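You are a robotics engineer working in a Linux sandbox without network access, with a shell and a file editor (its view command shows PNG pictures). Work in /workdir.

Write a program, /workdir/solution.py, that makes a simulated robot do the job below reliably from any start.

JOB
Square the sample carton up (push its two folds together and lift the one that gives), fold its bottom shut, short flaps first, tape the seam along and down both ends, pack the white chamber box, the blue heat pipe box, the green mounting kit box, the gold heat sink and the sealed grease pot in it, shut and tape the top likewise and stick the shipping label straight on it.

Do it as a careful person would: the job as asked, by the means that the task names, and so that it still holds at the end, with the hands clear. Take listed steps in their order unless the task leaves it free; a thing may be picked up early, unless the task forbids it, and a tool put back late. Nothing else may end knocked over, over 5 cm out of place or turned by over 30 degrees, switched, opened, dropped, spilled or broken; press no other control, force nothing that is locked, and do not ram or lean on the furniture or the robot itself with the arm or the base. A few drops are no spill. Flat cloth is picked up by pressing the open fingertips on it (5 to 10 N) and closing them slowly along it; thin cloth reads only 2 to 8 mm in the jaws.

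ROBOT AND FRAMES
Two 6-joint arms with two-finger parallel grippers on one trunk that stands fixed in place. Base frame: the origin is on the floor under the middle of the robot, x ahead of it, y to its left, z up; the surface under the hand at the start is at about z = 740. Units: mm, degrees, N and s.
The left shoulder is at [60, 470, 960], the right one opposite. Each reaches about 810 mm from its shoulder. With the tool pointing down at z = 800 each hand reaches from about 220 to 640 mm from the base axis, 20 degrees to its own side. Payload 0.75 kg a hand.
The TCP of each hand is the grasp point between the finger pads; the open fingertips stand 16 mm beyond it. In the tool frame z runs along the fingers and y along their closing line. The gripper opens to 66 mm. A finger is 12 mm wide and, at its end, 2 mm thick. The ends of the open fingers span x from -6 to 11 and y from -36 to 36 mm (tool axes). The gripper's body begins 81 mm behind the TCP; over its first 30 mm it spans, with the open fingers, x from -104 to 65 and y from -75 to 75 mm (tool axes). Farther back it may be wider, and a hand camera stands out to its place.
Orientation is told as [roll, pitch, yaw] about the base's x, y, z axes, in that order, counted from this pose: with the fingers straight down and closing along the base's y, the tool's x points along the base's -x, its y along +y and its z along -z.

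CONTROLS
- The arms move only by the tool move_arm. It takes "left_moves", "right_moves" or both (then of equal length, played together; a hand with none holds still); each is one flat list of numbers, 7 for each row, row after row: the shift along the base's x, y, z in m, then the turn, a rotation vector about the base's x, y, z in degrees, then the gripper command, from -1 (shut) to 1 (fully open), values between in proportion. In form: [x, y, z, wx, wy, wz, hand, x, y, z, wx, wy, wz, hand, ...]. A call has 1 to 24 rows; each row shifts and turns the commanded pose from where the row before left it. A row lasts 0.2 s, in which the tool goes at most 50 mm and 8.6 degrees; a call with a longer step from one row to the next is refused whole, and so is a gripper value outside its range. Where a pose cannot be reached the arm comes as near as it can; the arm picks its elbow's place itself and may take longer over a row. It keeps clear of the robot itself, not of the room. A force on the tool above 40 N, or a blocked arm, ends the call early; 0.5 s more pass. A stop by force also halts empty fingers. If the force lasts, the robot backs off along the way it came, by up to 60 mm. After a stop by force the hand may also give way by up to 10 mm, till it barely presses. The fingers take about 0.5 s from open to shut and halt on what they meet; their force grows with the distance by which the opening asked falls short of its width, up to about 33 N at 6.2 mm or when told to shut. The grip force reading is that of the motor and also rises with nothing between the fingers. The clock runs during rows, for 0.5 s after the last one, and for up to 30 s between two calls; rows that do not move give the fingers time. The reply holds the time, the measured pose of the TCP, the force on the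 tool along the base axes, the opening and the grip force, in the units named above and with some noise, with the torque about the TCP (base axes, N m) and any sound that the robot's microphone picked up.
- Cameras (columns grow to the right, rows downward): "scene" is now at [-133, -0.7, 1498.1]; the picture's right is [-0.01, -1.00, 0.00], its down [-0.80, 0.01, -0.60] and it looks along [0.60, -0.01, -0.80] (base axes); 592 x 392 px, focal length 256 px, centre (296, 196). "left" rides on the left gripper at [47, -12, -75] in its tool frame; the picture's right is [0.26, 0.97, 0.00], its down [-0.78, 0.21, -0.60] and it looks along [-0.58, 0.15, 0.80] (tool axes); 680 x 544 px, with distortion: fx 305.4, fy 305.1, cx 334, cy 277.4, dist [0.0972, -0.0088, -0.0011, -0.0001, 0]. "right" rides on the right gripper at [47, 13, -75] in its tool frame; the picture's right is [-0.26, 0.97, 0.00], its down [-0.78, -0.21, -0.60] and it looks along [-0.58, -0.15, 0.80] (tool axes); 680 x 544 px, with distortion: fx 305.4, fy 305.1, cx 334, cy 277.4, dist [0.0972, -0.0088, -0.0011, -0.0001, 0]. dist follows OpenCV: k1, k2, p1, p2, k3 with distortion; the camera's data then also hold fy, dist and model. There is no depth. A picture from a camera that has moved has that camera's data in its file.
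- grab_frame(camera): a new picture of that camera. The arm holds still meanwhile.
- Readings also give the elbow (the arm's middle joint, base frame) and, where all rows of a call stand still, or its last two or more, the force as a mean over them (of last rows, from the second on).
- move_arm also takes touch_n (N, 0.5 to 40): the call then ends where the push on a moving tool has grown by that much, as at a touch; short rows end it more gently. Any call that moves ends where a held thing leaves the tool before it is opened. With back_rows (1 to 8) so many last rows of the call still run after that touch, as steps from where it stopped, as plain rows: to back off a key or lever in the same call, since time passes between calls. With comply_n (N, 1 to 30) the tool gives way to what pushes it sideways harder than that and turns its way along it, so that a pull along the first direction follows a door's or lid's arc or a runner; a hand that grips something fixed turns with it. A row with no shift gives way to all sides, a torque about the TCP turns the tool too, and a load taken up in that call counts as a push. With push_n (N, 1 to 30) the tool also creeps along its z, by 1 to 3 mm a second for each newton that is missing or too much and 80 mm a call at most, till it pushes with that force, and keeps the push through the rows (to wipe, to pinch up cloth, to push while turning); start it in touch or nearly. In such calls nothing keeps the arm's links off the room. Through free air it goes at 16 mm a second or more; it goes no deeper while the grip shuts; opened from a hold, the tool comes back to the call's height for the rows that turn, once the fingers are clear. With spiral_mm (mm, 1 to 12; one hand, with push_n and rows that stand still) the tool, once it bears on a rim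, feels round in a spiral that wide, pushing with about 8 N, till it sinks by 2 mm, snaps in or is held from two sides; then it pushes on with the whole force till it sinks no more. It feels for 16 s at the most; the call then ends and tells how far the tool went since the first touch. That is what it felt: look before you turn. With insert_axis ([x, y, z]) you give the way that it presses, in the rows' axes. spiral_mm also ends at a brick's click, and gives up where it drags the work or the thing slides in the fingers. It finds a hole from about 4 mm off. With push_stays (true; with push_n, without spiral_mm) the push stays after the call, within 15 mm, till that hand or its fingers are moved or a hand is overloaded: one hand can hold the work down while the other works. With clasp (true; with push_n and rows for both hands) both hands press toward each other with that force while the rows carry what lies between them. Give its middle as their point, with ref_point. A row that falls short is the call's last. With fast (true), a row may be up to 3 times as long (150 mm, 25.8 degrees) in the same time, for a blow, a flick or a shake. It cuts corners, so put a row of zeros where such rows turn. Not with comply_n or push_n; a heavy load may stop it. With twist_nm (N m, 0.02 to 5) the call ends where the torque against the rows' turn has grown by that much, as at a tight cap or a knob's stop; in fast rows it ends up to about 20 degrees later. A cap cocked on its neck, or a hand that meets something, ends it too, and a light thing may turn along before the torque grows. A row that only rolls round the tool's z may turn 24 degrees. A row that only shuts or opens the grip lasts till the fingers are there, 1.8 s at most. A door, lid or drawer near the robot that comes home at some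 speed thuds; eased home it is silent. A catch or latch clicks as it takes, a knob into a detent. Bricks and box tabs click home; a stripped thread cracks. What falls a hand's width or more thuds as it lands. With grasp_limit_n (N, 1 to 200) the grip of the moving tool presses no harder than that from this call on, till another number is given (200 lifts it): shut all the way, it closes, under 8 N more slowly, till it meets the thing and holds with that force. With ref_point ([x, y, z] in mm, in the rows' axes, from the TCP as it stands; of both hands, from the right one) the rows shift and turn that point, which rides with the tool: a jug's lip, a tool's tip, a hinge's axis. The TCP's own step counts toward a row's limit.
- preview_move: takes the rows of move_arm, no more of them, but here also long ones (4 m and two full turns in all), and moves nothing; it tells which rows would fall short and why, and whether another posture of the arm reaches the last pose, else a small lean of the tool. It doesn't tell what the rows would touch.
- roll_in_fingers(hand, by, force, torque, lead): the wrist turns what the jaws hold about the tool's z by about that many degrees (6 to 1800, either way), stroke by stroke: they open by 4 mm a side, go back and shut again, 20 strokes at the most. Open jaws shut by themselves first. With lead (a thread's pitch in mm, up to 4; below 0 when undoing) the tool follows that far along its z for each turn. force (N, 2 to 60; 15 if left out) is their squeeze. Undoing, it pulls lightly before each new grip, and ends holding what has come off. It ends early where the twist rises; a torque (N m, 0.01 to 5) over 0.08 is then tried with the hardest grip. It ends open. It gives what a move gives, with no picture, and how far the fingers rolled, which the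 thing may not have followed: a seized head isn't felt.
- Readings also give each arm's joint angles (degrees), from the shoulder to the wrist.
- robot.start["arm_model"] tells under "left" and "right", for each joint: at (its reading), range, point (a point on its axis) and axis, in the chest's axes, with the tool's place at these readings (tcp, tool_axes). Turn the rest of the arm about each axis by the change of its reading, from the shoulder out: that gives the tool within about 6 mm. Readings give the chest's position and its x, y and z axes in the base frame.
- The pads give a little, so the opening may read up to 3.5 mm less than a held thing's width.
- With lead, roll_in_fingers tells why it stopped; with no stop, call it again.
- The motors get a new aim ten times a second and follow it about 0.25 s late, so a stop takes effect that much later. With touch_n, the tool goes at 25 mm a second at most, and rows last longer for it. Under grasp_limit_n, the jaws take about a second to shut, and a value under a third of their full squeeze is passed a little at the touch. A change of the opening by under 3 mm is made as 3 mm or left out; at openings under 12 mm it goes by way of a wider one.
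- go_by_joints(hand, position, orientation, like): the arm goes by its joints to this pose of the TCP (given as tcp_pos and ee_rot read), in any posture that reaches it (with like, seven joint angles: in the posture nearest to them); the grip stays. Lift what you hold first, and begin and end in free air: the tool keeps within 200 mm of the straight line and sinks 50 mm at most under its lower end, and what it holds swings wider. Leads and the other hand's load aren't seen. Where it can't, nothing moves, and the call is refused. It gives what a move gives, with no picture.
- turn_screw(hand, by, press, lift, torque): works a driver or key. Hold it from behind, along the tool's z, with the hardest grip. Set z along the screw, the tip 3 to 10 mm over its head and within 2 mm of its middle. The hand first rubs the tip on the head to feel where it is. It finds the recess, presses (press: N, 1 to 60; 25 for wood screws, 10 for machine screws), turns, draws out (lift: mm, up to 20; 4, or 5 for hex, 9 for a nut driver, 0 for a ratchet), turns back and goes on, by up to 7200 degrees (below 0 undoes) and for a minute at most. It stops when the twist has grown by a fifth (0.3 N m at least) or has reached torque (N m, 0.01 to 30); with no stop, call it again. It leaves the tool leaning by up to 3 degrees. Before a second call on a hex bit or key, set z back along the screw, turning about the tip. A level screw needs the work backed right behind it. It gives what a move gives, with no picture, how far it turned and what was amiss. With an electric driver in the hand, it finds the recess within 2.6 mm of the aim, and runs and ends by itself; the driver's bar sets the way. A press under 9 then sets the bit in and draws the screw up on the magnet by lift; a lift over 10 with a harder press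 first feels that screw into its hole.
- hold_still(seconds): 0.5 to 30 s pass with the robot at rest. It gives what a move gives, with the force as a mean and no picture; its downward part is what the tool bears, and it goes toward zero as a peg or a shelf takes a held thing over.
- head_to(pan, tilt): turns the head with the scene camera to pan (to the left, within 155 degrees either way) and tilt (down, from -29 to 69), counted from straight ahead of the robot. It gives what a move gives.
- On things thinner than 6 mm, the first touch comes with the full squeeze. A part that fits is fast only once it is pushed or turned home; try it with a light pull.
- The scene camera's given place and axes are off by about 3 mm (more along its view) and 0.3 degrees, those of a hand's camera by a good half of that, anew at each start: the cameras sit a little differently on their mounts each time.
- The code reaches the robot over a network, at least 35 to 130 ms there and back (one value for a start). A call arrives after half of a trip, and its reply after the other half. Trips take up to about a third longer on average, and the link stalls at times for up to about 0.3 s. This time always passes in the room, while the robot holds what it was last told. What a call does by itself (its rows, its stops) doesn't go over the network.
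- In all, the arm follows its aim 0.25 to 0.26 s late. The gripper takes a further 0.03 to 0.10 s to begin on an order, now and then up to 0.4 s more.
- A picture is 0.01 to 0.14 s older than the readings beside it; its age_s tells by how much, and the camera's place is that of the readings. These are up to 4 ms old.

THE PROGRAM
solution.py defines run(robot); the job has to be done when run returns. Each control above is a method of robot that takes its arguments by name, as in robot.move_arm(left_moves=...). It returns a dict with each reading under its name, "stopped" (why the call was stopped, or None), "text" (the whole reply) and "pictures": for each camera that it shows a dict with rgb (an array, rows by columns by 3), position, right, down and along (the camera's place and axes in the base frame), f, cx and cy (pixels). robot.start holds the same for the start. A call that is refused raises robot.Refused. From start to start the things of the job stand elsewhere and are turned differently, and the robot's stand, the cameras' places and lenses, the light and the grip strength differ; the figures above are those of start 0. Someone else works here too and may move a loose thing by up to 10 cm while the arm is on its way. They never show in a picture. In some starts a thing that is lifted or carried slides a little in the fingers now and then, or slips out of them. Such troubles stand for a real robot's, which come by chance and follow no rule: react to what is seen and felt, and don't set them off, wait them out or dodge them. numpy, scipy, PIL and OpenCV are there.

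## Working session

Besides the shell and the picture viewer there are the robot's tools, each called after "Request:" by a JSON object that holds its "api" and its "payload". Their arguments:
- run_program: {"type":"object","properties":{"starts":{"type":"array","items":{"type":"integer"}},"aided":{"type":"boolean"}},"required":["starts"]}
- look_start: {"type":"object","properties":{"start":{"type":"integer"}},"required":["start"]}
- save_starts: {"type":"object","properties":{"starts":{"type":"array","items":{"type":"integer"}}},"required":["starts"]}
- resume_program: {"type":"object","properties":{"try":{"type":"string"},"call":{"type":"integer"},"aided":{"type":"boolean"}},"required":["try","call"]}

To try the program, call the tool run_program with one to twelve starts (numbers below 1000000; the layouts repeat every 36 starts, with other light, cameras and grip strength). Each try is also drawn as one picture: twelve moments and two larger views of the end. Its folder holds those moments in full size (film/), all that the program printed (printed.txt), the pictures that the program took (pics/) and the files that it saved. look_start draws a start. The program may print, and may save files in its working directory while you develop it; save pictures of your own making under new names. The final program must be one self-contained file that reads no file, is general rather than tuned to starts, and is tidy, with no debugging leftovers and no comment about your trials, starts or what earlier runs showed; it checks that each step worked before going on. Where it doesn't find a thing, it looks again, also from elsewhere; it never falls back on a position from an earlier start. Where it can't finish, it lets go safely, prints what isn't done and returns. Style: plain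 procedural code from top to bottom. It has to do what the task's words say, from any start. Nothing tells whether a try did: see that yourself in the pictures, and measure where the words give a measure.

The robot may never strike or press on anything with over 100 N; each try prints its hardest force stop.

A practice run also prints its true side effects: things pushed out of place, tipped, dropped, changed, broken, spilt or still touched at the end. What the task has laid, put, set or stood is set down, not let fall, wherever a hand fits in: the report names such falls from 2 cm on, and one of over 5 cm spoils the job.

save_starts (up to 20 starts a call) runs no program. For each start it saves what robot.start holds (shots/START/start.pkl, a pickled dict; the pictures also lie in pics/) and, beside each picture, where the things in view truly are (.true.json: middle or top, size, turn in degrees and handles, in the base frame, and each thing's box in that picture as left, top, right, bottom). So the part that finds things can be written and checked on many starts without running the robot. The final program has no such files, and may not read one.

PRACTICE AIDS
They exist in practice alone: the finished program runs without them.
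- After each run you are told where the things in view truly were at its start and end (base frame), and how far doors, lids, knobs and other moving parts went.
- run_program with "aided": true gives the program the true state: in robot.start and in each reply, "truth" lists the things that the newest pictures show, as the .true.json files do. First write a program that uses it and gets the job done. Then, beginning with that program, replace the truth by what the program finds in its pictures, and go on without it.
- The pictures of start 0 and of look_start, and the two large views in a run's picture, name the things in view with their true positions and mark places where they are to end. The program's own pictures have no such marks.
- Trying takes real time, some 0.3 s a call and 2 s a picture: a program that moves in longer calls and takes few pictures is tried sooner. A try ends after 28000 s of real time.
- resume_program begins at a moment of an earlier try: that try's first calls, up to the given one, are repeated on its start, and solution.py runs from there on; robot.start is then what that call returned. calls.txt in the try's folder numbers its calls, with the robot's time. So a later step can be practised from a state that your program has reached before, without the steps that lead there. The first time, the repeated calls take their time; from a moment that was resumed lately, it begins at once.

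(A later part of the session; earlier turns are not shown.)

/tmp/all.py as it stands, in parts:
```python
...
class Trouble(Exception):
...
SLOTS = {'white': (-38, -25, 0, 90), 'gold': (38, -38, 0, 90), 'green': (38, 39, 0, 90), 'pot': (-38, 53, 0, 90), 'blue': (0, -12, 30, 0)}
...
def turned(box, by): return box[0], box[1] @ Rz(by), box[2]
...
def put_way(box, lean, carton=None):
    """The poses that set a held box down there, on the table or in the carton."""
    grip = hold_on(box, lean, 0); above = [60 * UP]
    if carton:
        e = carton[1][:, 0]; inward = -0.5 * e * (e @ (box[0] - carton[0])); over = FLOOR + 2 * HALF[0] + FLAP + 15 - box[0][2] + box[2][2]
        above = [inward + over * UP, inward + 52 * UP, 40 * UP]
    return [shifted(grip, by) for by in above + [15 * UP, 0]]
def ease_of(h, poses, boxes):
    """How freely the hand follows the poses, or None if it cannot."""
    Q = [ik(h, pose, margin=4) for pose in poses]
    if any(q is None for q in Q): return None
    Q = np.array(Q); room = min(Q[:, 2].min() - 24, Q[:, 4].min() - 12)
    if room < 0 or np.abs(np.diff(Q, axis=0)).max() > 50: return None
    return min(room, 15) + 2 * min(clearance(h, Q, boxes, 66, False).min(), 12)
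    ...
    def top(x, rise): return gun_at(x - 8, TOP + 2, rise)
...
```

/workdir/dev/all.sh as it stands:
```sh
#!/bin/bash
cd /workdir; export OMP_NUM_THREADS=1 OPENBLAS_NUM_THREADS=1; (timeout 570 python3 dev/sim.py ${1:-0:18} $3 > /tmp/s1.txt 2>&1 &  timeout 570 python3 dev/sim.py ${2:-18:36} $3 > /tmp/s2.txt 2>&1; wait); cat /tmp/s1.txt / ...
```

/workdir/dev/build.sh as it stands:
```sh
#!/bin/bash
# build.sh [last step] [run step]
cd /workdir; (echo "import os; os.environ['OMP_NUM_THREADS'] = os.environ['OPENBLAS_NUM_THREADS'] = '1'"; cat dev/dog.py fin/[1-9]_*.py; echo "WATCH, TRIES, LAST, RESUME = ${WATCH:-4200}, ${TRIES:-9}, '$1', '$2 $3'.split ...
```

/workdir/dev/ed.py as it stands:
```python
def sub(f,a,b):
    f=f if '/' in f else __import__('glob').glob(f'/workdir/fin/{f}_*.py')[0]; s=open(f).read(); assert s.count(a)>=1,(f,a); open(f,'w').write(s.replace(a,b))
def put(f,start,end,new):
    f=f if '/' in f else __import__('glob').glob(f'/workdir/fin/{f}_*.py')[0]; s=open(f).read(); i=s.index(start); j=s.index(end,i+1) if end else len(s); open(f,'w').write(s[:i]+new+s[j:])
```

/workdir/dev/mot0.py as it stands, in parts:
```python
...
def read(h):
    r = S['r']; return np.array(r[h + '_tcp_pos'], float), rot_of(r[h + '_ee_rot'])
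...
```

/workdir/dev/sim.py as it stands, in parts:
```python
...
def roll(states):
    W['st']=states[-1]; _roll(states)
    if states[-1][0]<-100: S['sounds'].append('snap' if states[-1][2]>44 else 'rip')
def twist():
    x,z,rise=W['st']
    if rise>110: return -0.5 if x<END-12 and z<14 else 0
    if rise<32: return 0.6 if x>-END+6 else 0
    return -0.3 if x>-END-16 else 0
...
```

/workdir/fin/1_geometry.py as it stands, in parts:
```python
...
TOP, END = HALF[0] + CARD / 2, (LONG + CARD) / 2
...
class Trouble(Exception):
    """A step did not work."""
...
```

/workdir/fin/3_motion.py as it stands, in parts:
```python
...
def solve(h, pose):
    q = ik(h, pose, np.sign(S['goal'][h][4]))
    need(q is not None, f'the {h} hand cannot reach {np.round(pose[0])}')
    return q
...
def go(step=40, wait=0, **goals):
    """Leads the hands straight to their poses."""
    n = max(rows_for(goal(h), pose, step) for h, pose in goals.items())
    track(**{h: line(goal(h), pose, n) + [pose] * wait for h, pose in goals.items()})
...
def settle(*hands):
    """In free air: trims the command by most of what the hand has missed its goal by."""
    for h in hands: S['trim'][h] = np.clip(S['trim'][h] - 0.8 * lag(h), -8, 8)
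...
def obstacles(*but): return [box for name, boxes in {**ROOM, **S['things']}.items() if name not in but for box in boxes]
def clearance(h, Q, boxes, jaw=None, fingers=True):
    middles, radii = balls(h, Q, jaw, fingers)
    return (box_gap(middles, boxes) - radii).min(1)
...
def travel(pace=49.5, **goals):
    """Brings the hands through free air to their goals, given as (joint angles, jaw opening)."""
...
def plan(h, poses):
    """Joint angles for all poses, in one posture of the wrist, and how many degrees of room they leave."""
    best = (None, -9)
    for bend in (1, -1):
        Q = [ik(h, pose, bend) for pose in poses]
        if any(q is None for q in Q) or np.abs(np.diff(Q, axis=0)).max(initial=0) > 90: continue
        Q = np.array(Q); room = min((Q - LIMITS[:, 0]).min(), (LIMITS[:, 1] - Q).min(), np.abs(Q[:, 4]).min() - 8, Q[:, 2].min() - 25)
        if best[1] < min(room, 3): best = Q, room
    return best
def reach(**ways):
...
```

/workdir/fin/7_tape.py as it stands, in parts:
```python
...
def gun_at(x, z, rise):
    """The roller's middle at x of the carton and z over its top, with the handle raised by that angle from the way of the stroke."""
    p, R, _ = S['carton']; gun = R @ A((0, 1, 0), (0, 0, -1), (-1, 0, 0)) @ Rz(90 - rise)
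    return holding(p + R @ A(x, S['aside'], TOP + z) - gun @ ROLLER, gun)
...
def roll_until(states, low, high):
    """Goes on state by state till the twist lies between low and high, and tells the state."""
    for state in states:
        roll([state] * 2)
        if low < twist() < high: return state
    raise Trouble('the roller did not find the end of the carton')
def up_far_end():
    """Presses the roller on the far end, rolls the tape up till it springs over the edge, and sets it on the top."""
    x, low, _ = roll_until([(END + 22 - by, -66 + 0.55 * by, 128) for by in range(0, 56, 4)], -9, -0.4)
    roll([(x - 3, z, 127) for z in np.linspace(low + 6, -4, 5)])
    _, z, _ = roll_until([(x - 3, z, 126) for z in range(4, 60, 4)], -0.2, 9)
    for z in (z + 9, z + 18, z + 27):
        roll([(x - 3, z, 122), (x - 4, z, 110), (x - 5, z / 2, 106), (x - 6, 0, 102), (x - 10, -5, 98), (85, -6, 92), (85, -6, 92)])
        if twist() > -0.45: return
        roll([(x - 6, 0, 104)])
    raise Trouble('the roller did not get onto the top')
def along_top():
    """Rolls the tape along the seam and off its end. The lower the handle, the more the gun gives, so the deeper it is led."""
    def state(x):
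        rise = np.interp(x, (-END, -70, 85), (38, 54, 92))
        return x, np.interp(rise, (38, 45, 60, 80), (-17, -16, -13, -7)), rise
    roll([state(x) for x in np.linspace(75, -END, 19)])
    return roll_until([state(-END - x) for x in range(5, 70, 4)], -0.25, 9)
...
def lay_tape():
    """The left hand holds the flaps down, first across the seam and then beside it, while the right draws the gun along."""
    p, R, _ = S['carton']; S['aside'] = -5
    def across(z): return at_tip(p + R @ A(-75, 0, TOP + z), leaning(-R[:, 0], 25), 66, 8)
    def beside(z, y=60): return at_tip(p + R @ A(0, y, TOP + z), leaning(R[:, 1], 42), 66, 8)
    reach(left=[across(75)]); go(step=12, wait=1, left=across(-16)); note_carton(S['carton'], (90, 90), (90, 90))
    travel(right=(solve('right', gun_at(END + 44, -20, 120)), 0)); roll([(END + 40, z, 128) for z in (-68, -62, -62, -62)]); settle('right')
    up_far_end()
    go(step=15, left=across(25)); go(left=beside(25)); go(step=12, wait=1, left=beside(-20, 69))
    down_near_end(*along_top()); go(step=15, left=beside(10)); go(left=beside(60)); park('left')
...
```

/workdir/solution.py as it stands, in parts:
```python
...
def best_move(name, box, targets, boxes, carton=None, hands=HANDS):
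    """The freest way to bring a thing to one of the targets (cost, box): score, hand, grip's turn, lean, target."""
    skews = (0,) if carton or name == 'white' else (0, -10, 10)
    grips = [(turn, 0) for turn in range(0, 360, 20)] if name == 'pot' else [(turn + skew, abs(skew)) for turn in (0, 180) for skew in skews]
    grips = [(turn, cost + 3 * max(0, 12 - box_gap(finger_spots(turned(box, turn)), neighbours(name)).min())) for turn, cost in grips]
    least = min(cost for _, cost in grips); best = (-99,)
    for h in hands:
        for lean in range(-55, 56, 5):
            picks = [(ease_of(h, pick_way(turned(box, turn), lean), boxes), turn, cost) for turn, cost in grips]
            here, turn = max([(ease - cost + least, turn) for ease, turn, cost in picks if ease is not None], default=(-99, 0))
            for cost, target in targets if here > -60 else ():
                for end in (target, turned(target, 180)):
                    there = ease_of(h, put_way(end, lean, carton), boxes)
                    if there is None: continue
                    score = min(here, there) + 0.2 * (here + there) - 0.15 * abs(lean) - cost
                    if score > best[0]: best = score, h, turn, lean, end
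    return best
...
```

```bash
cd /workdir; cat > /tmp/e.py <<'E'
exec(open('/workdir/dev/ed.py').read())
put('6',"            for cost, target in targets if here","    return best","""            for cost, target in targets if here > -60 else ():
                there = ease_of(h, put_way(target, lean, carton), boxes)
                if there is None: continue
                score = min(here, there) + 0.2 * (here + there) - 0.15 * abs(lean) - cost
                if score > best[0]: best = score, h, turn, lean, target
""")
sub('6',"    least = min(cost for _, cost in grips); best = (-99,)\n","    least = min(cost for _, cost in grips); best = (-99,)\n    targets = [(cost + spin * (0 if carton is None else max(0, abs(SLOTS[name][1]) - 28) * 0.8), turned(target, 180 * spin)) for cost, target in targets for spin in (0, 1)]\n")
E
python3 /tmp/e.py; bash dev/all.sh 2>&1 | cut -c1-230
```

```text
0 t797 wh bl whL-5 goL10 grDRAW[ 551. -125.] grR-15 poL15 blL-20 lab(t-60 p22/10) {land:l-carton: -8, roll:r-robot: -1} 
1 t833 whL15[335,470] bl po go grR-25[565,-205] whL5 goL10 grR-15 poL10 blL0 lab(t-40 p11/10) {roll:r-robot: -1} 
2 t855 go bl wh gr poR10[565,-155] whL-5 goL10 grL5 poR-20 blL-10 lab(t-50 p29/10) {land:l-carton: -8, roll:r-robot: -1} 
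3 t747 wh .. lab(t20 p13/38) {land:l-carton: -9} 
4 t787 go wh whL-5 goL10 grDRAW[558. 200.] grL5 poL10 blL0 lab(t-40 p35/10) {land:l-carton: -8, roll:r-robot: -1} 
5 t811 go bl grL35[435,470] .. lab(t-50 p29/10) {land:l-carton: -8, roll:r-robot: -1} 
6 t772 wh go .. lab(t-10 p26/20) {land:l-carton: -5, roll:r-robot: -1} 
7 t773 gr goL25[435,470] .. lab(t-30 p40/10) {land:l-carton: -8, roll:r-robot: -1} 
8 t808 wh go blL20[540,75] blL15[460,445] .. lab(t-30 p40/10) {roll:r-robot: -1} 
9 t867 go wh grL30[290,50] gr whL-5 goL10 grL5 poL10 blDRAW[ 576. -153.] blR-15 lab(t-50 p29/10) {land:l-carton: -8, roll:r-robot: -1} 
10 t807 wh po gr whL5 goL10 grL5 poL10 blDRAW[569. 153.] blL-25 lab(t-40 p11/10) {roll:r-robot: -1} 
11 t802 wh poL-15[290,75] po whL-5 goL10 grR-25 poL10 blL0 lab(t-40 p11/10) {land:l-carton: -8, roll:r-robot: -1} 
12 t864 bl wh poL-35[290,75] po whL-5 goDRAW[ 546. -112.] goR-15[515,-205] goR5 grR-20 poL10 blL0 lab(t-40 p11/10) {land:l-carton: -8, roll:r-robot: -1} 
13 t785 po grL-5[410,395] whDRAW[319. 366.] .. lab(t10 p47/38) {land:l-carton: -8, roll:r-robot: -1} 
14 t802 wh po bl goL-45[560,295] .. lab(t-40 p11/10) {roll:r-robot: -1} 
15 t803 go blL10[485,370] whL-5 goL10 grR-25 poL10 blL0 lab(t-50 p29/10) {land:l-carton: -8, roll:r-robot: -1} 
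16 t842 bl wh po gr goR-20[565,-205] whL-5 goR5 grL5 poL10 blL0 lab(t-40 p11/10) {land:l-carton: -8, roll:r-robot: -1} 
17 t829 go wh grR-40[490,50] grL-10[535,420] .. lab(t-10 p26/20) {land:l-carton: -8, roll:r-robot: -1} 
18 t816 wh bl po grL-20[510,395] .. lab(t-40 p11/10) {roll:r-robot: -1} 
19 t785 bl wh whL-5 goL10 grR-15 poL10 blL0 lab(t-40 p11/10) {land:l-carton: -8, roll:r-robot: -1} 
20 t774 wh po whL5 goL10 grR-30 poL10 blL0 lab(t-40 p15/10) {roll:r-robot: -1} 
21 t822 whL10[285,445] gr goR30[590,-155] whL-5 goR10 grL5 poL10 blL0 lab(t-40 p20/10) {land:l-carton: -8, roll:r-robot: -1} 
22 t795 goL5[335,445] gr wh .. lab(t-20 p24/20) {land:l-carton: -8, roll:r-leaflet: -16, roll:r-robot: -1} 
23 t816 wh bl gr goL40[285,270] .. lab(t-40 p35/10) {land:l-blue: 1, set_down:l-blue: 1, roll:r-robot: -1} 
24 t761 go .. lab(t-10 p47/20) {land:l-carton: -8, roll:r-label: -7, roll:r-robot: -1} 
25 t770 bl wh .. lab(t-30 p12/10) {roll:r-robot: -1} 
26 t776 bl whDRAW[305. 297.] .. lab(t-20 p44/20) {land:l-carton: -8, roll:r-robot: -1} 
27 t785 whL-10[285,395] grL20[410,445] .. lab(t-30 p40/10) {land:l-carton: -8, roll:r-robot: -1} 
28 t802 go wh bl .. lab(t-20 p13/20) {roll:r-robot: -1} 
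29 t816 wh gr goL-20[290,125] go .. lab(t-40 p29/10) {roll:r-robot: -1} 
30 t786 wh grL30[485,495] .. lab(t-40 p15/10) {land:l-carton: -9} 
31 t791 go bl whL5 goL10 grDRAW[578. 172.] grL5 poL10 blL0 lab(t-40 p35/10) {roll:r-robot: -1} 
32 t792 wh grR-15[565,-205] whL-5 goL10 grR-15 poL10 blL0 lab(t-40 p11/10) {land:l-carton: -8, roll:r-robot: -1} 
33 t814 go bl grL-20[460,470] .. lab(t-30 p12/10) {land:l-carton: -8, roll:r-robot: -1} 
34 t809 wh go grL-20[310,270] .. lab(t-40 p11/10) {land:l-carton: -8, roll:r-robot: -1} 
35 t835 wh go po grL25[560,370] .. lab(t-40 p35/10) {land:l-carton: -8, roll:r-robot: -1} 
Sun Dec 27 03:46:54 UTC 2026
```

```bash
cd /workdir; cat > /tmp/e.py <<'E'
exec(open('/workdir/dev/ed.py').read())
put('7','def up_far_end','def along_top','''def up_far_end():
    """Presses the roller on the far end, rolls the tape up till it springs over the edge, and sets it on the top."""
    def room(rise): return clearance('right', [solve('right', gun_at(END + 36, z, rise)) for z in (-66, -10)], obstacles('carton', 'table')).min()
    rise = next((rise for rise in (128, 124, 120, 116, 112) if room(rise) > 8), 108)
    travel(right=(solve('right', gun_at(END + 40, -20, rise - 6)), 0)); roll([(END + 36, z, rise) for z in (-67, -62, -62, -62)]); settle('right')
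    x, low, _ = roll_until([(END + 22 - by, -66 + 0.55 * by, rise) for by in range(0, 56, 4)], -9, rise / 150 - 1.25)
    roll([(x - 3, z, rise - 1) for z in np.linspace(low + 6, -4, 5)])
    _, z, _ = roll_until([(x - 3, z, rise - 2) for z in range(4, 60, 4)], -0.2, 9)
    for z in (z + 9, z + 18, z + 27):
        roll([(x - 3, z, rise - 4), (x - 4, z, 108), (x - 5, z / 2, 105), (x - 6, 0, 102), (x - 10, -5, 98), (85, -6, 92), (85, -6, 92)])
        if twist() > -0.45: return
        roll([(x - 6, 0, 104)])
    raise Trouble('the roller did not get onto the top')
''')
put('7',"    travel(right=(solve('right', gun_at(END + 44","    go(step=15, left=across(25))","    up_far_end()\n")
sub('/workdir/dev/sim.py',"if rise>110:","if rise>104:")
E
python3 /tmp/e.py; export OMP_NUM_THREADS=1; timeout 500 python3 dev/sim.py 22,24 2>&1 | cut -c1-300; TRIES=3 bash dev/build.sh
```

```text
22 t634 n301 p49 cpu7 goL5[335,445] grL0[335,545] whL0[435,370] whL-5 goL10 grL5 poL10 blL-25 {'land:l-carton': -8}  FAIL tape_top: the roller did not find the end of the carton @up_far_end
24 t761 n340 p55 cpu6 goL0[410,445] whL-5 goL10 grL5 poL10 blL0 lab(t-10 p47/20) {'land:l-carton': -8, 'roll:r-robot': -1} 
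{'survey': 74, 'clear_table': 23, 'square_up': 56, 'stand_up': 19, 'fold_short': 19, 'steer': 17, 'fold_long': 18, 'tape_bottom': 122, 'turn_over': 28, 'fold_out': 18, 'pack': 125, 'shut_top': 42, 'tape_top': 120, 'stick_label': 80}
```

Request:
{"api": "run_program", "payload": {"starts": [0,1,2,5,6,8,9,13,15,22,24,26], "aided": true}}

```text
start 0: the program ran to its end; ended at 565 s after 271 calls; force stops 1, the hardest at 40 N; side effects: none; picture: runs/033_start0/film.png
truly, at the start (base frame, mm): sample carton middle [404.0, -34.0, 742.0], turned -72.0 degrees; white chamber box middle [250.0, 243.0, 754.0], turned -126.0 degrees; sample carton inside top [362.0, -47.0, 828.0], turned -72.0 degrees; blue heat pipe box middle [433.0, 216.0, 753.0], turned -177.0 degrees; green mounting kit box middle [607.0, -48.0, 755.0], turned -88.0 degrees; gold heat sink middle [363.0, 372.0, 755.0], turned -146.0 degrees; sealed grease pot middle [579.0, 124.0, 757.0], turned -157.0 degrees; shipping label middle [605.0, -424.0, 815.0], turned -77.0 degrees; sample carton front bottom flap middle [315.0, -62.0, 742.0], turned to 0.0 degrees (shut 90.0, open 0.0); sample carton back bottom flap middle [367.0, -224.0, 752.0], turned to 0.0 degrees (shut 90.0, open 0.0); sample carton left bottom flap middle [308.0, -28.0, 749.0], turned to 0.0 degrees (shut 90.0, open 0.0); sample carton back wall middle [456.0, -195.0, 752.0], turned to 178.0 degrees (shut 90.0, open 0.0); sample carton left wall middle [394.0, 0.0, 749.0], turned to 2.0 degrees (shut 90.0, open 0.0); sample carton front top flap middle [494.0, -5.0, 742.0], turned to 0.0 degrees (shut 90.0, open 0.0); sample carton left top flap middle [479.0, 27.0, 749.0], turned to 0.0 degrees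 (shut 90.0, open 0.0); sample carton back top flap middle [546.0, -167.0, 752.0], turned to 0.0 degrees (shut 90.0, open 0.0)
truly, at the end (base frame, mm): sample carton middle [319.0, -68.0, 876.0], turned -43.0 degrees; white chamber box middle [412.0, 298.0, 754.0], turned 30.0 degrees; sample carton inside top [378.0, -4.0, 921.0], turned -43.0 degrees; blue heat pipe box middle [335.0, 445.0, 753.0], turned 0.0 degrees; green mounting kit box middle [607.0, -48.0, 755.0], turned -88.0 degrees; gold heat sink middle [363.0, 372.0, 755.0], turned -146.0 degrees; sealed grease pot middle [579.0, 124.0, 757.0], turned -157.0 degrees; shipping label middle [605.0, -424.0, 815.0], turned -77.0 degrees; red tape gun middle [384.0, -481.0, 769.0], turned 11.0 degrees; sample carton left wall middle [288.0, 80.0, 876.0], turned to 91.0 degrees (shut 90.0, open 0.0); sample carton left bottom flap middle [320.0, 51.0, 923.0], turned to 90.0 degrees (shut 90.0, open 0.0); sample carton right bottom flap middle [434.0, -57.0, 923.0], turned to 90.0 degrees (shut 90.0, open 0.0); sample carton front bottom flap middle [349.0, -36.0, 927.0], turned to 90.3 degrees (shut 90.0, open 0.0); sample carton right wall middle [467.0, -86.0, 876.0], turned to 91.0 degrees (shut 90.0, open 0.0); sample carton back bottom flap middle [406.0, 30.0, 927.0], turned to 90.3 degrees (shut 90.0, open 0.0); sample carton back wall middle [435.0, 62.0, 876.0], turned to 89.0 degrees (shut 90.0, open 0.0)
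truly, parts that move: sample carton front bottom flap turns from 90 (shut) to 0 (open) degrees: 0 at the start, -1.5 to 90.3 on the way, 90.3 at the end; sample carton back bottom flap turns from 90 (shut) to 0 (open) degrees: 0 at the start, -1.3 to 90.3 on the way, 90.3 at the end; sample carton left bottom flap turns from 90 (shut) to 0 (open) degrees: 0 at the start, 0 to 151.2 on the way, 90 at the end; sample carton back wall turns from 90 (shut) to 0 (open) degrees: 178 at the start, 45 to 178 on the way, 89 at the end; sample carton left wall turns from 90 (shut) to 0 (open) degrees: 2 at the start, 2 to 92.1 on the way, 91 at the end; sample carton front top flap turns from 90 (shut) to 0 (open) degrees: 0 at the start, 0 to 3.5 on the way, 1.4 at the end; sample carton left top flap turns from 90 (shut) to 0 (open) degrees: 0 at the start, 0 to 0 on the way, 0 at the end; sample carton back top flap turns from 90 (shut) to 0 (open) degrees: 0 at the start, -1.1 to 1.5 on the way, -0.1 at the end

start 1: the program ran to its end; ended at 640 s after 339 calls; force stops 0; side effects: none; picture: runs/033_start1/film.png
truly, at the start (base frame, mm): sample carton middle [287.0, 6.0, 742.0], turned -90.0 degrees; white chamber box middle [241.0, 279.0, 754.0], turned -63.0 degrees; sample carton inside top [243.0, 6.0, 828.0], turned -90.0 degrees; blue heat pipe box middle [404.0, 230.0, 753.0], turned -85.0 degrees; green mounting kit box middle [534.0, -57.0, 755.0], turned -15.0 degrees; gold heat sink middle [331.0, 183.0, 755.0], turned -87.0 degrees; sealed grease pot middle [481.0, 207.0, 757.0], turned -32.0 degrees; shipping label middle [689.0, -315.0, 815.0], turned -78.0 degrees; sample carton back top flap middle [381.0, -164.0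, 752.0], turned to 0.0 degrees (shut 90.0, open 0.0); sample carton front top flap middle [381.0, 6.0, 742.0], turned to 0.0 degrees (shut 90.0, open 0.0); sample carton back wall middle [287.0, -163.0, 752.0], turned to 178.0 degrees (shut 90.0, open 0.0); sample carton left top flap middle [377.0, 41.0, 749.0], turned to 0.0 degrees (shut 90.0, open 0.0); sample carton left wall middle [287.0, 42.0, 749.0], turned to 2.0 degrees (shut 90.0, open 0.0); sample carton back bottom flap middle [193.0, -163.0, 752.0], turned to 0.0 degrees (shut 90.0, open 0.0); sample carton left bottom flap middle [197.0, 42.0, 749.0], turned to 0.0 degrees (shut 90.0, open 0.0); red tape gun middle [369.0, -431.0, 769.0], turned 10.0 degrees
truly, at the end (base frame, mm): sample carton middle [315.0, -130.0, 876.0], turned -24.0 degrees; white chamber box middle [329.0, 471.0, 754.0], turned 1.0 degrees; sample carton inside top [349.0, -51.0, 921.0], turned -24.0 degrees; blue heat pipe box middle [356.0, 373.0, 753.0], turned 1.0 degrees; green mounting kit box middle [570.0, -204.0, 755.0], turned 0.0 degrees; gold heat sink middle [434.0, 273.0, 755.0], turned 0.0 degrees; sealed grease pot middle [434.0, 472.0, 757.0], turned -157.0 degrees; shipping label middle [689.0, -315.0, 815.0], turned -78.0 degrees; red tape gun middle [368.0, -426.0, 769.0], turned 10.0 degrees; sample carton front bottom flap middle [332.0, -90.0, 927.0], turned to 90.1 degrees (shut 90.0, open 0.0); sample carton right bottom flap middle [424.0, -82.0, 923.0], turned to 90.0 degrees (shut 90.0, open 0.0); sample carton right wall middle [463.0, -100.0, 876.0], turned to 88.5 degrees (shut 90.0, open 0.0); sample carton front top flap middle [315.0, -129.0, 783.0], turned to 1.7 degrees (shut 90.0, open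 0.0); sample carton left bottom flap middle [279.0, -20.0, 923.0], turned to 90.0 degrees (shut 90.0, open 0.0); sample carton back bottom flap middle [371.0, -12.0, 927.0], turned to 90.3 degrees (shut 90.0, open 0.0); sample carton right top flap middle [463.0, -101.0, 787.0], turned to 0.0 degrees (shut 90.0, open 0.0)
truly, parts that move: sample carton back top flap turns from 90 (shut) to 0 (open) degrees: 0 at the start, -3.6 to 0.9 on the way, -0.9 at the end; sample carton front top flap turns from 90 (shut) to 0 (open) degrees: 0 at the start, 0 to 5.1 on the way, 1.7 at the end; sample carton back wall turns from 90 (shut) to 0 (open) degrees: 178 at the start, 45 to 178 on the way, 91.4 at the end; sample carton left top flap turns from 90 (shut) to 0 (open) degrees: 0 at the start, 0 to 0 on the way, 0 at the end; sample carton left wall turns from 90 (shut) to 0 (open) degrees: 2 at the start, 2 to 135 on the way, 88.5 at the end; sample carton back bottom flap turns from 90 (shut) to 0 (open) degrees: 0 at the start, 0 to 90.3 on the way, 90.3 at the end; sample carton left bottom flap turns from 90 (shut) to 0 (open) degrees: 0 at the start, 0 to 147 on the way, 90 at the end; sample carton front bottom flap turns from 90 (shut) to 0 (open) degrees: 0 at the start, 0 to 90.3 on the way, 90.1 at the end

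start 2: the program ran to its end; ended at 702 s after 352 calls; force stops 0; side effects: none; picture: runs/033_start2/film.png
truly, at the start (base frame, mm): sample carton middle [318.0, -130.0, 742.0], turned -57.0 degrees; white chamber box middle [319.0, 114.0, 754.0], turned 140.0 degrees; sample carton inside top [281.0, -154.0, 828.0], turned -57.0 degrees; blue heat pipe box middle [414.0, 178.0, 753.0], turned -87.0 degrees; green mounting kit box middle [494.0, 111.0, 755.0], turned -108.0 degrees; gold heat sink middle [540.0, 198.0, 755.0], turned 7.0 degrees; sealed grease pot middle [543.0, -77.0, 757.0], turned -175.0 degrees; shipping label middle [592.0, -489.0, 815.0], turned -91.0 degrees; sample carton back wall middle [412.0, -271.0, 752.0], turned to 178.0 degrees (shut 90.0, open 0.0); sample carton back bottom flap middle [333.0, -323.0, 752.0], turned to 0.0 degrees (shut 90.0, open 0.0); sample carton left top flap middle [374.0, -51.0, 749.0], turned to 0.0 degrees (shut 90.0, open 0.0); sample carton back top flap middle [490.0, -220.0, 752.0], turned to 0.0 degrees (shut 90.0, open 0.0); sample carton left wall middle [299.0, -100.0, 749.0], turned to 2.0 degrees (shut 90.0, open 0.0); sample carton front top flap middle [397.0, -78.0, 742.0], turned to 0.0 degrees (shut 90.0, open 0.0); red tape gun middle [369.0, -531.0, 769.0], turned 10.0 degrees; sample carton left bottom flap middle [224.0, -150.0, 749.0], turned to 0.0 degrees (shut 90.0, open 0.0)
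truly, at the end (base frame, mm): sample carton middle [319.0, -129.0, 876.0], turned -23.0 degrees; white chamber box middle [290.0, 296.0, 754.0], turned -60.0 degrees; sample carton inside top [353.0, -50.0, 921.0], turned -23.0 degrees; blue heat pipe box middle [435.0, 298.0, 753.0], turned 31.0 degrees; green mounting kit box middle [460.0, 398.0, 755.0], turned 0.0 degrees; gold heat sink middle [362.0, 372.0, 755.0], turned -180.0 degrees; sealed grease pot middle [571.0, -157.0, 757.0], turned 160.0 degrees; shipping label middle [592.0, -489.0, 815.0], turned -91.0 degrees; sample carton front bottom flap middle [336.0, -90.0, 927.0], turned to 90.0 degrees (shut 90.0, open 0.0); sample carton right bottom flap middle [428.0, -81.0, 923.0], turned to 90.1 degrees (shut 90.0, open 0.0); red tape gun middle [383.0, -529.0, 769.0], turned 14.0 degrees; sample carton right wall middle [467.0, -99.0, 876.0], turned to 88.1 degrees (shut 90.0, open 0.0); sample carton front top flap middle [319.0, -128.0, 783.0], turned to 1.8 degrees (shut 90.0, open 0.0); sample carton left bottom flap middle [283.0, -21.0, 923.0], turned to 90.1 degrees (shut 90.0, open 0.0); sample carton back bottom flap middle [375.0, -12.0, 927.0], turned to 90.3 degrees (shut 90.0, open 0.0); sample carton back wall middle [392.0, 28.0, 876.0], turned to 91.9 degrees (shut 90.0, open 0.0)
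truly, parts that move: sample carton back wall turns from 90 (shut) to 0 (open) degrees: 178 at the start, 45 to 178 on the way, 91.9 at the end; sample carton back bottom flap turns from 90 (shut) to 0 (open) degrees: 0 at the start, 0 to 90.3 on the way, 90.3 at the end; sample carton left top flap turns from 90 (shut) to 0 (open) degrees: 0 at the start, 0 to 0 on the way, 0 at the end; sample carton back top flap turns from 90 (shut) to 0 (open) degrees: 0 at the start, -2.4 to 1.1 on the way, 0.5 at the end; sample carton left wall turns from 90 (shut) to 0 (open) degrees: 2 at the start, 2 to 135 on the way, 88.1 at the end; sample carton front top flap turns from 90 (shut) to 0 (open) degrees: 0 at the start, 0 to 3.8 on the way, 1.8 at the end; sample carton left bottom flap turns from 90 (shut) to 0 (open) degrees: 0 at the start, 0 to 146.2 on the way, 90.1 at the end; sample carton front bottom flap turns from 90 (shut) to 0 (open) degrees: 0 at the start, 0 to 90.3 on the way, 90 at the end

start 5: the program ran to its end; ended at 691 s after 360 calls; force stops 0; side effects: none; picture: runs/033_start5/film.png
truly, at the start (base frame, mm): sample carton middle [378.0, -3.0, 742.0], turned -97.0 degrees; white chamber box middle [585.0, 276.0, 754.0], turned 0.0 degrees; sample carton inside top [333.0, 2.0, 828.0], turned -97.0 degrees; blue heat pipe box middle [400.0, 239.0, 753.0], turned -105.0 degrees; green mounting kit box middle [621.0, 49.0, 755.0], turned 150.0 degrees; gold heat sink middle [302.0, 273.0, 755.0], turned -34.0 degrees; sealed grease pot middle [591.0, 162.0, 757.0], turned -23.0 degrees; shipping label middle [623.0, -363.0, 815.0], turned -89.0 degrees; sample carton back wall middle [358.0, -172.0, 752.0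], turned to 178.0 degrees (shut 90.0, open 0.0); sample carton back bottom flap middle [264.0, -161.0, 752.0], turned to 0.0 degrees (shut 90.0, open 0.0); sample carton front bottom flap middle [284.0, 8.0, 742.0], turned to 0.0 degrees (shut 90.0, open 0.0); sample carton back top flap middle [451.0, -183.0, 752.0], turned to 0.0 degrees (shut 90.0, open 0.0); sample carton left wall middle [382.0, 32.0, 749.0], turned to 2.0 degrees (shut 90.0, open 0.0); sample carton left bottom flap middle [292.0, 42.0, 749.0], turned to 0.0 degrees (shut 90.0, open 0.0); sample carton front top flap middle [471.0, -14.0, 742.0], turned to 0.0 degrees (shut 90.0, open 0.0); sample carton left top flap middle [471.0, 21.0, 749.0], turned to 0.0 degrees (shut 90.0, open 0.0)
truly, at the end (base frame, mm): sample carton middle [318.0, -132.0, 876.0], turned -23.0 degrees; white chamber box middle [585.0, 276.0, 754.0], turned 0.0 degrees; sample carton inside top [353.0, -52.0, 921.0], turned -23.0 degrees; blue heat pipe box middle [355.0, 373.0, 753.0], turned 1.0 degrees; green mounting kit box middle [436.0, 472.0, 755.0], turned -89.0 degrees; gold heat sink middle [331.0, 472.0, 755.0], turned 1.0 degrees; sealed grease pot middle [591.0, 162.0, 757.0], turned -23.0 degrees; shipping label middle [623.0, -363.0, 815.0], turned -89.0 degrees; sample carton front bottom flap middle [335.0, -92.0, 927.0], turned to 89.9 degrees (shut 90.0, open 0.0); red tape gun middle [428.0, -428.0, 769.0], turned 11.0 degrees; sample carton right bottom flap middle [428.0, -83.0, 923.0], turned to 90.0 degrees (shut 90.0, open 0.0); sample carton right wall middle [468.0, -101.0, 876.0], turned to 87.7 degrees (shut 90.0, open 0.0); sample carton front top flap middle [319.0, -131.0, 783.0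], turned to 1.0 degrees (shut 90.0, open 0.0); sample carton left bottom flap middle [283.0, -24.0, 923.0], turned to 90.0 degrees (shut 90.0, open 0.0); sample carton back bottom flap middle [376.0, -15.0, 927.0], turned to 90.3 degrees (shut 90.0, open 0.0); sample carton right top flap middle [467.0, -102.0, 787.0], turned to 0.0 degrees (shut 90.0, open 0.0)
truly, parts that move: sample carton back wall turns from 90 (shut) to 0 (open) degrees: 178 at the start, 45 to 178 on the way, 92.3 at the end; sample carton back bottom flap turns from 90 (shut) to 0 (open) degrees: 0 at the start, 0 to 90.3 on the way, 90.3 at the end; sample carton front bottom flap turns from 90 (shut) to 0 (open) degrees: 0 at the start, 0 to 90.3 on the way, 89.9 at the end; sample carton back top flap turns from 90 (shut) to 0 (open) degrees: 0 at the start, -1.5 to 0.9 on the way, 0.1 at the end; sample carton left wall turns from 90 (shut) to 0 (open) degrees: 2 at the start, 2 to 135 on the way, 87.7 at the end; sample carton left bottom flap turns from 90 (shut) to 0 (open) degrees: 0 at the start, 0 to 147.9 on the way, 90 at the end; sample carton front top flap turns from 90 (shut) to 0 (open) degrees: 0 at the start, 0 to 4.6 on the way, 1 at the end; sample carton left top flap turns from 90 (shut) to 0 (open) degrees: 0 at the start, 0 to 0 on the way, 0 at the end

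start 6: the program ran to its end; ended at 690 s after 346 calls; force stops 2, the hardest at 40 N; side effects: none; picture: runs/033_start6/film.png
truly, at the start (base frame, mm): sample carton middle [352.0, 67.0, 742.0], turned -85.0 degrees; white chamber box middle [349.0, 436.0, 754.0], turned -101.0 degrees; sample carton inside top [307.0, 63.0, 828.0], turned -85.0 degrees; blue heat pipe box middle [506.0, 393.0, 753.0], turned -85.0 degrees; green mounting kit box middle [576.0, 222.0, 755.0], turned -55.0 degrees; gold heat sink middle [353.0, 296.0, 755.0], turned 146.0 degrees; sealed grease pot middle [584.0, 417.0, 757.0], turned -97.0 degrees; shipping label middle [711.0, -179.0, 815.0], turned -90.0 degrees; sample carton back bottom flap middle [272.0, -110.0, 752.0], turned to 0.0 degrees (shut 90.0, open 0.0); sample carton back wall middle [365.0, -103.0, 752.0], turned to 178.0 degrees (shut 90.0, open 0.0); sample carton front bottom flap middle [258.0, 59.0, 742.0], turned to 0.0 degrees (shut 90.0, open 0.0); sample carton left bottom flap middle [259.0, 95.0, 749.0], turned to 0.0 degrees (shut 90.0, open 0.0); sample carton left wall middle [349.0, 102.0, 749.0], turned to 2.0 degrees (shut 90.0, open 0.0); sample carton left top flap middle [438.0, 109.0, 749.0], turned to 0.0 degrees (shut 90.0, open 0.0); sample carton back top flap middle [459.0, -95.0, 752.0], turned to 0.0 degrees (shut 90.0, open 0.0); sample carton front top flap middle [445.0, 74.0, 742.0], turned to 0.0 degrees (shut 90.0, open 0.0)
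truly, at the end (base frame, mm): sample carton middle [324.0, -94.0, 876.0], turned -34.0 degrees; white chamber box middle [334.0, 469.0, 754.0], turned 0.0 degrees; sample carton inside top [372.0, -22.0, 921.0], turned -34.0 degrees; blue heat pipe box middle [506.0, 393.0, 753.0], turned -85.0 degrees; green mounting kit box middle [576.0, 222.0, 755.0], turned -55.0 degrees; gold heat sink middle [333.0, 567.0, 755.0], turned 180.0 degrees; sealed grease pot middle [584.0, 417.0, 757.0], turned -97.0 degrees; shipping label middle [711.0, -179.0, 815.0], turned -90.0 degrees; red tape gun middle [435.0, -328.0, 769.0], turned 10.0 degrees; sample carton front bottom flap middle [348.0, -58.0, 927.0], turned to 90.0 degrees (shut 90.0, open 0.0); sample carton right bottom flap middle [438.0, -65.0, 923.0], turned to 90.0 degrees (shut 90.0, open 0.0); sample carton right wall middle [474.0, -90.0, 876.0], turned to 89.5 degrees (shut 90.0, open 0.0); sample carton left bottom flap middle [307.0, 22.0, 923.0], turned to 90.0 degrees (shut 90.0, open 0.0); sample carton left wall middle [272.0, 46.0, 876.0], turned to 89.5 degrees (shut 90.0, open 0.0); sample carton back wall middle [422.0, 50.0, 876.0], turned to 90.5 degrees (shut 90.0, open 0.0); sample carton back bottom flap middle [398.0, 14.0, 927.0], turned to 90.3 degrees (shut 90.0, open 0.0)
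truly, parts that move: sample carton back bottom flap turns from 90 (shut) to 0 (open) degrees: 0 at the start, -1.5 to 90.3 on the way, 90.3 at the end; sample carton back wall turns from 90 (shut) to 0 (open) degrees: 178 at the start, 45 to 178 on the way, 90.5 at the end; sample carton front bottom flap turns from 90 (shut) to 0 (open) degrees: 0 at the start, -1.5 to 90.3 on the way, 90 at the end; sample carton left bottom flap turns from 90 (shut) to 0 (open) degrees: 0 at the start, 0 to 146 on the way, 90 at the end; sample carton left wall turns from 90 (shut) to 0 (open) degrees: 2 at the start, 2 to 135 on the way, 89.5 at the end; sample carton left top flap turns from 90 (shut) to 0 (open) degrees: 0 at the start, 0 to 0 on the way, 0 at the end; sample carton back top flap turns from 90 (shut) to 0 (open) degrees: 0 at the start, -2.1 to 1.5 on the way, 0.2 at the end; sample carton front top flap turns from 90 (shut) to 0 (open) degrees: 0 at the start, 0 to 2.2 on the way, 1 at the end

start 8: the program ran to its end; ended at 625 s after 318 calls; force stops 0; side effects: none; picture: runs/033_start8/film.png
truly, at the start (base frame, mm): white chamber box middle [329.0, 368.0, 754.0], turned 151.0 degrees; sample carton inside top [300.0, 12.0, 828.0], turned -75.0 degrees; blue heat pipe box middle [574.0, 148.0, 753.0], turned 68.0 degrees; green mounting kit box middle [487.0, 307.0, 755.0], turned -82.0 degrees; gold heat sink middle [347.0, 254.0, 755.0], turned -98.0 degrees; sealed grease pot middle [421.0, 259.0, 757.0], turned -7.0 degrees; shipping label middle [633.0, -328.0, 815.0], turned -55.0 degrees; sample carton back wall middle [386.0, -141.0, 752.0], turned to 178.0 degrees (shut 90.0, open 0.0); sample carton back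 bottom flap middle [295.0, -164.0, 752.0], turned to 0.0 degrees (shut 90.0, open 0.0); sample carton back top flap middle [477.0, -117.0, 752.0], turned to 0.0 degrees (shut 90.0, open 0.0); sample carton front bottom flap middle [252.0, 0.0, 742.0], turned to 0.0 degrees (shut 90.0, open 0.0); sample carton left wall middle [334.0, 58.0, 749.0], turned to 2.0 degrees (shut 90.0, open 0.0); sample carton left bottom flap middle [247.0, 35.0, 749.0], turned to 0.0 degrees (shut 90.0, open 0.0); sample carton front top flap middle [434.0, 47.0, 742.0], turned to 0.0 degrees (shut 90.0, open 0.0); sample carton left top flap middle [421.0, 80.0, 749.0], turned to 0.0 degrees (shut 90.0, open 0.0); red tape gun middle [369.0, -381.0, 769.0], turned 10.0 degrees
truly, at the end (base frame, mm): sample carton middle [311.0, -129.0, 876.0], turned -24.0 degrees; white chamber box middle [327.0, 472.0, 754.0], turned -180.0 degrees; sample carton inside top [345.0, -50.0, 921.0], turned -24.0 degrees; blue heat pipe box middle [459.0, 441.0, 753.0], turned -120.0 degrees; green mounting kit box middle [487.0, 307.0, 755.0], turned -82.0 degrees; gold heat sink middle [330.0, 372.0, 755.0], turned 1.0 degrees; sealed grease pot middle [421.0, 259.0, 757.0], turned -7.0 degrees; shipping label middle [633.0, -328.0, 815.0], turned -55.0 degrees; red tape gun middle [395.0, -372.0, 769.0], turned 11.0 degrees; sample carton front bottom flap middle [328.0, -90.0, 927.0], turned to 90.0 degrees (shut 90.0, open 0.0); sample carton right bottom flap middle [420.0, -81.0, 923.0], turned to 90.0 degrees (shut 90.0, open 0.0); sample carton right wall middle [459.0, -99.0, 876.0], turned to 88.5 degrees (shut 90.0, open 0.0); sample carton front top flap middle [311.0, -128.0, 783.0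], turned to 1.3 degrees (shut 90.0, open 0.0); sample carton left bottom flap middle [275.0, -20.0, 923.0], turned to 90.0 degrees (shut 90.0, open 0.0); sample carton back bottom flap middle [367.0, -11.0, 927.0], turned to 90.3 degrees (shut 90.0, open 0.0); sample carton back wall middle [384.0, 28.0, 876.0], turned to 91.5 degrees (shut 90.0, open 0.0)
truly, parts that move: sample carton back wall turns from 90 (shut) to 0 (open) degrees: 178 at the start, 45 to 178 on the way, 91.5 at the end; sample carton back bottom flap turns from 90 (shut) to 0 (open) degrees: 0 at the start, 0 to 90.3 on the way, 90.3 at the end; sample carton back top flap turns from 90 (shut) to 0 (open) degrees: 0 at the start, -1.4 to 0.7 on the way, -0 at the end; sample carton front bottom flap turns from 90 (shut) to 0 (open) degrees: 0 at the start, 0 to 90.3 on the way, 90 at the end; sample carton left wall turns from 90 (shut) to 0 (open) degrees: 2 at the start, 2 to 135 on the way, 88.5 at the end; sample carton left bottom flap turns from 90 (shut) to 0 (open) degrees: 0 at the start, 0 to 151.8 on the way, 90 at the end; sample carton front top flap turns from 90 (shut) to 0 (open) degrees: 0 at the start, 0 to 2.8 on the way, 1.3 at the end; sample carton left top flap turns from 90 (shut) to 0 (open) degrees: 0 at the start, 0 to 0 on the way, 0 at the end

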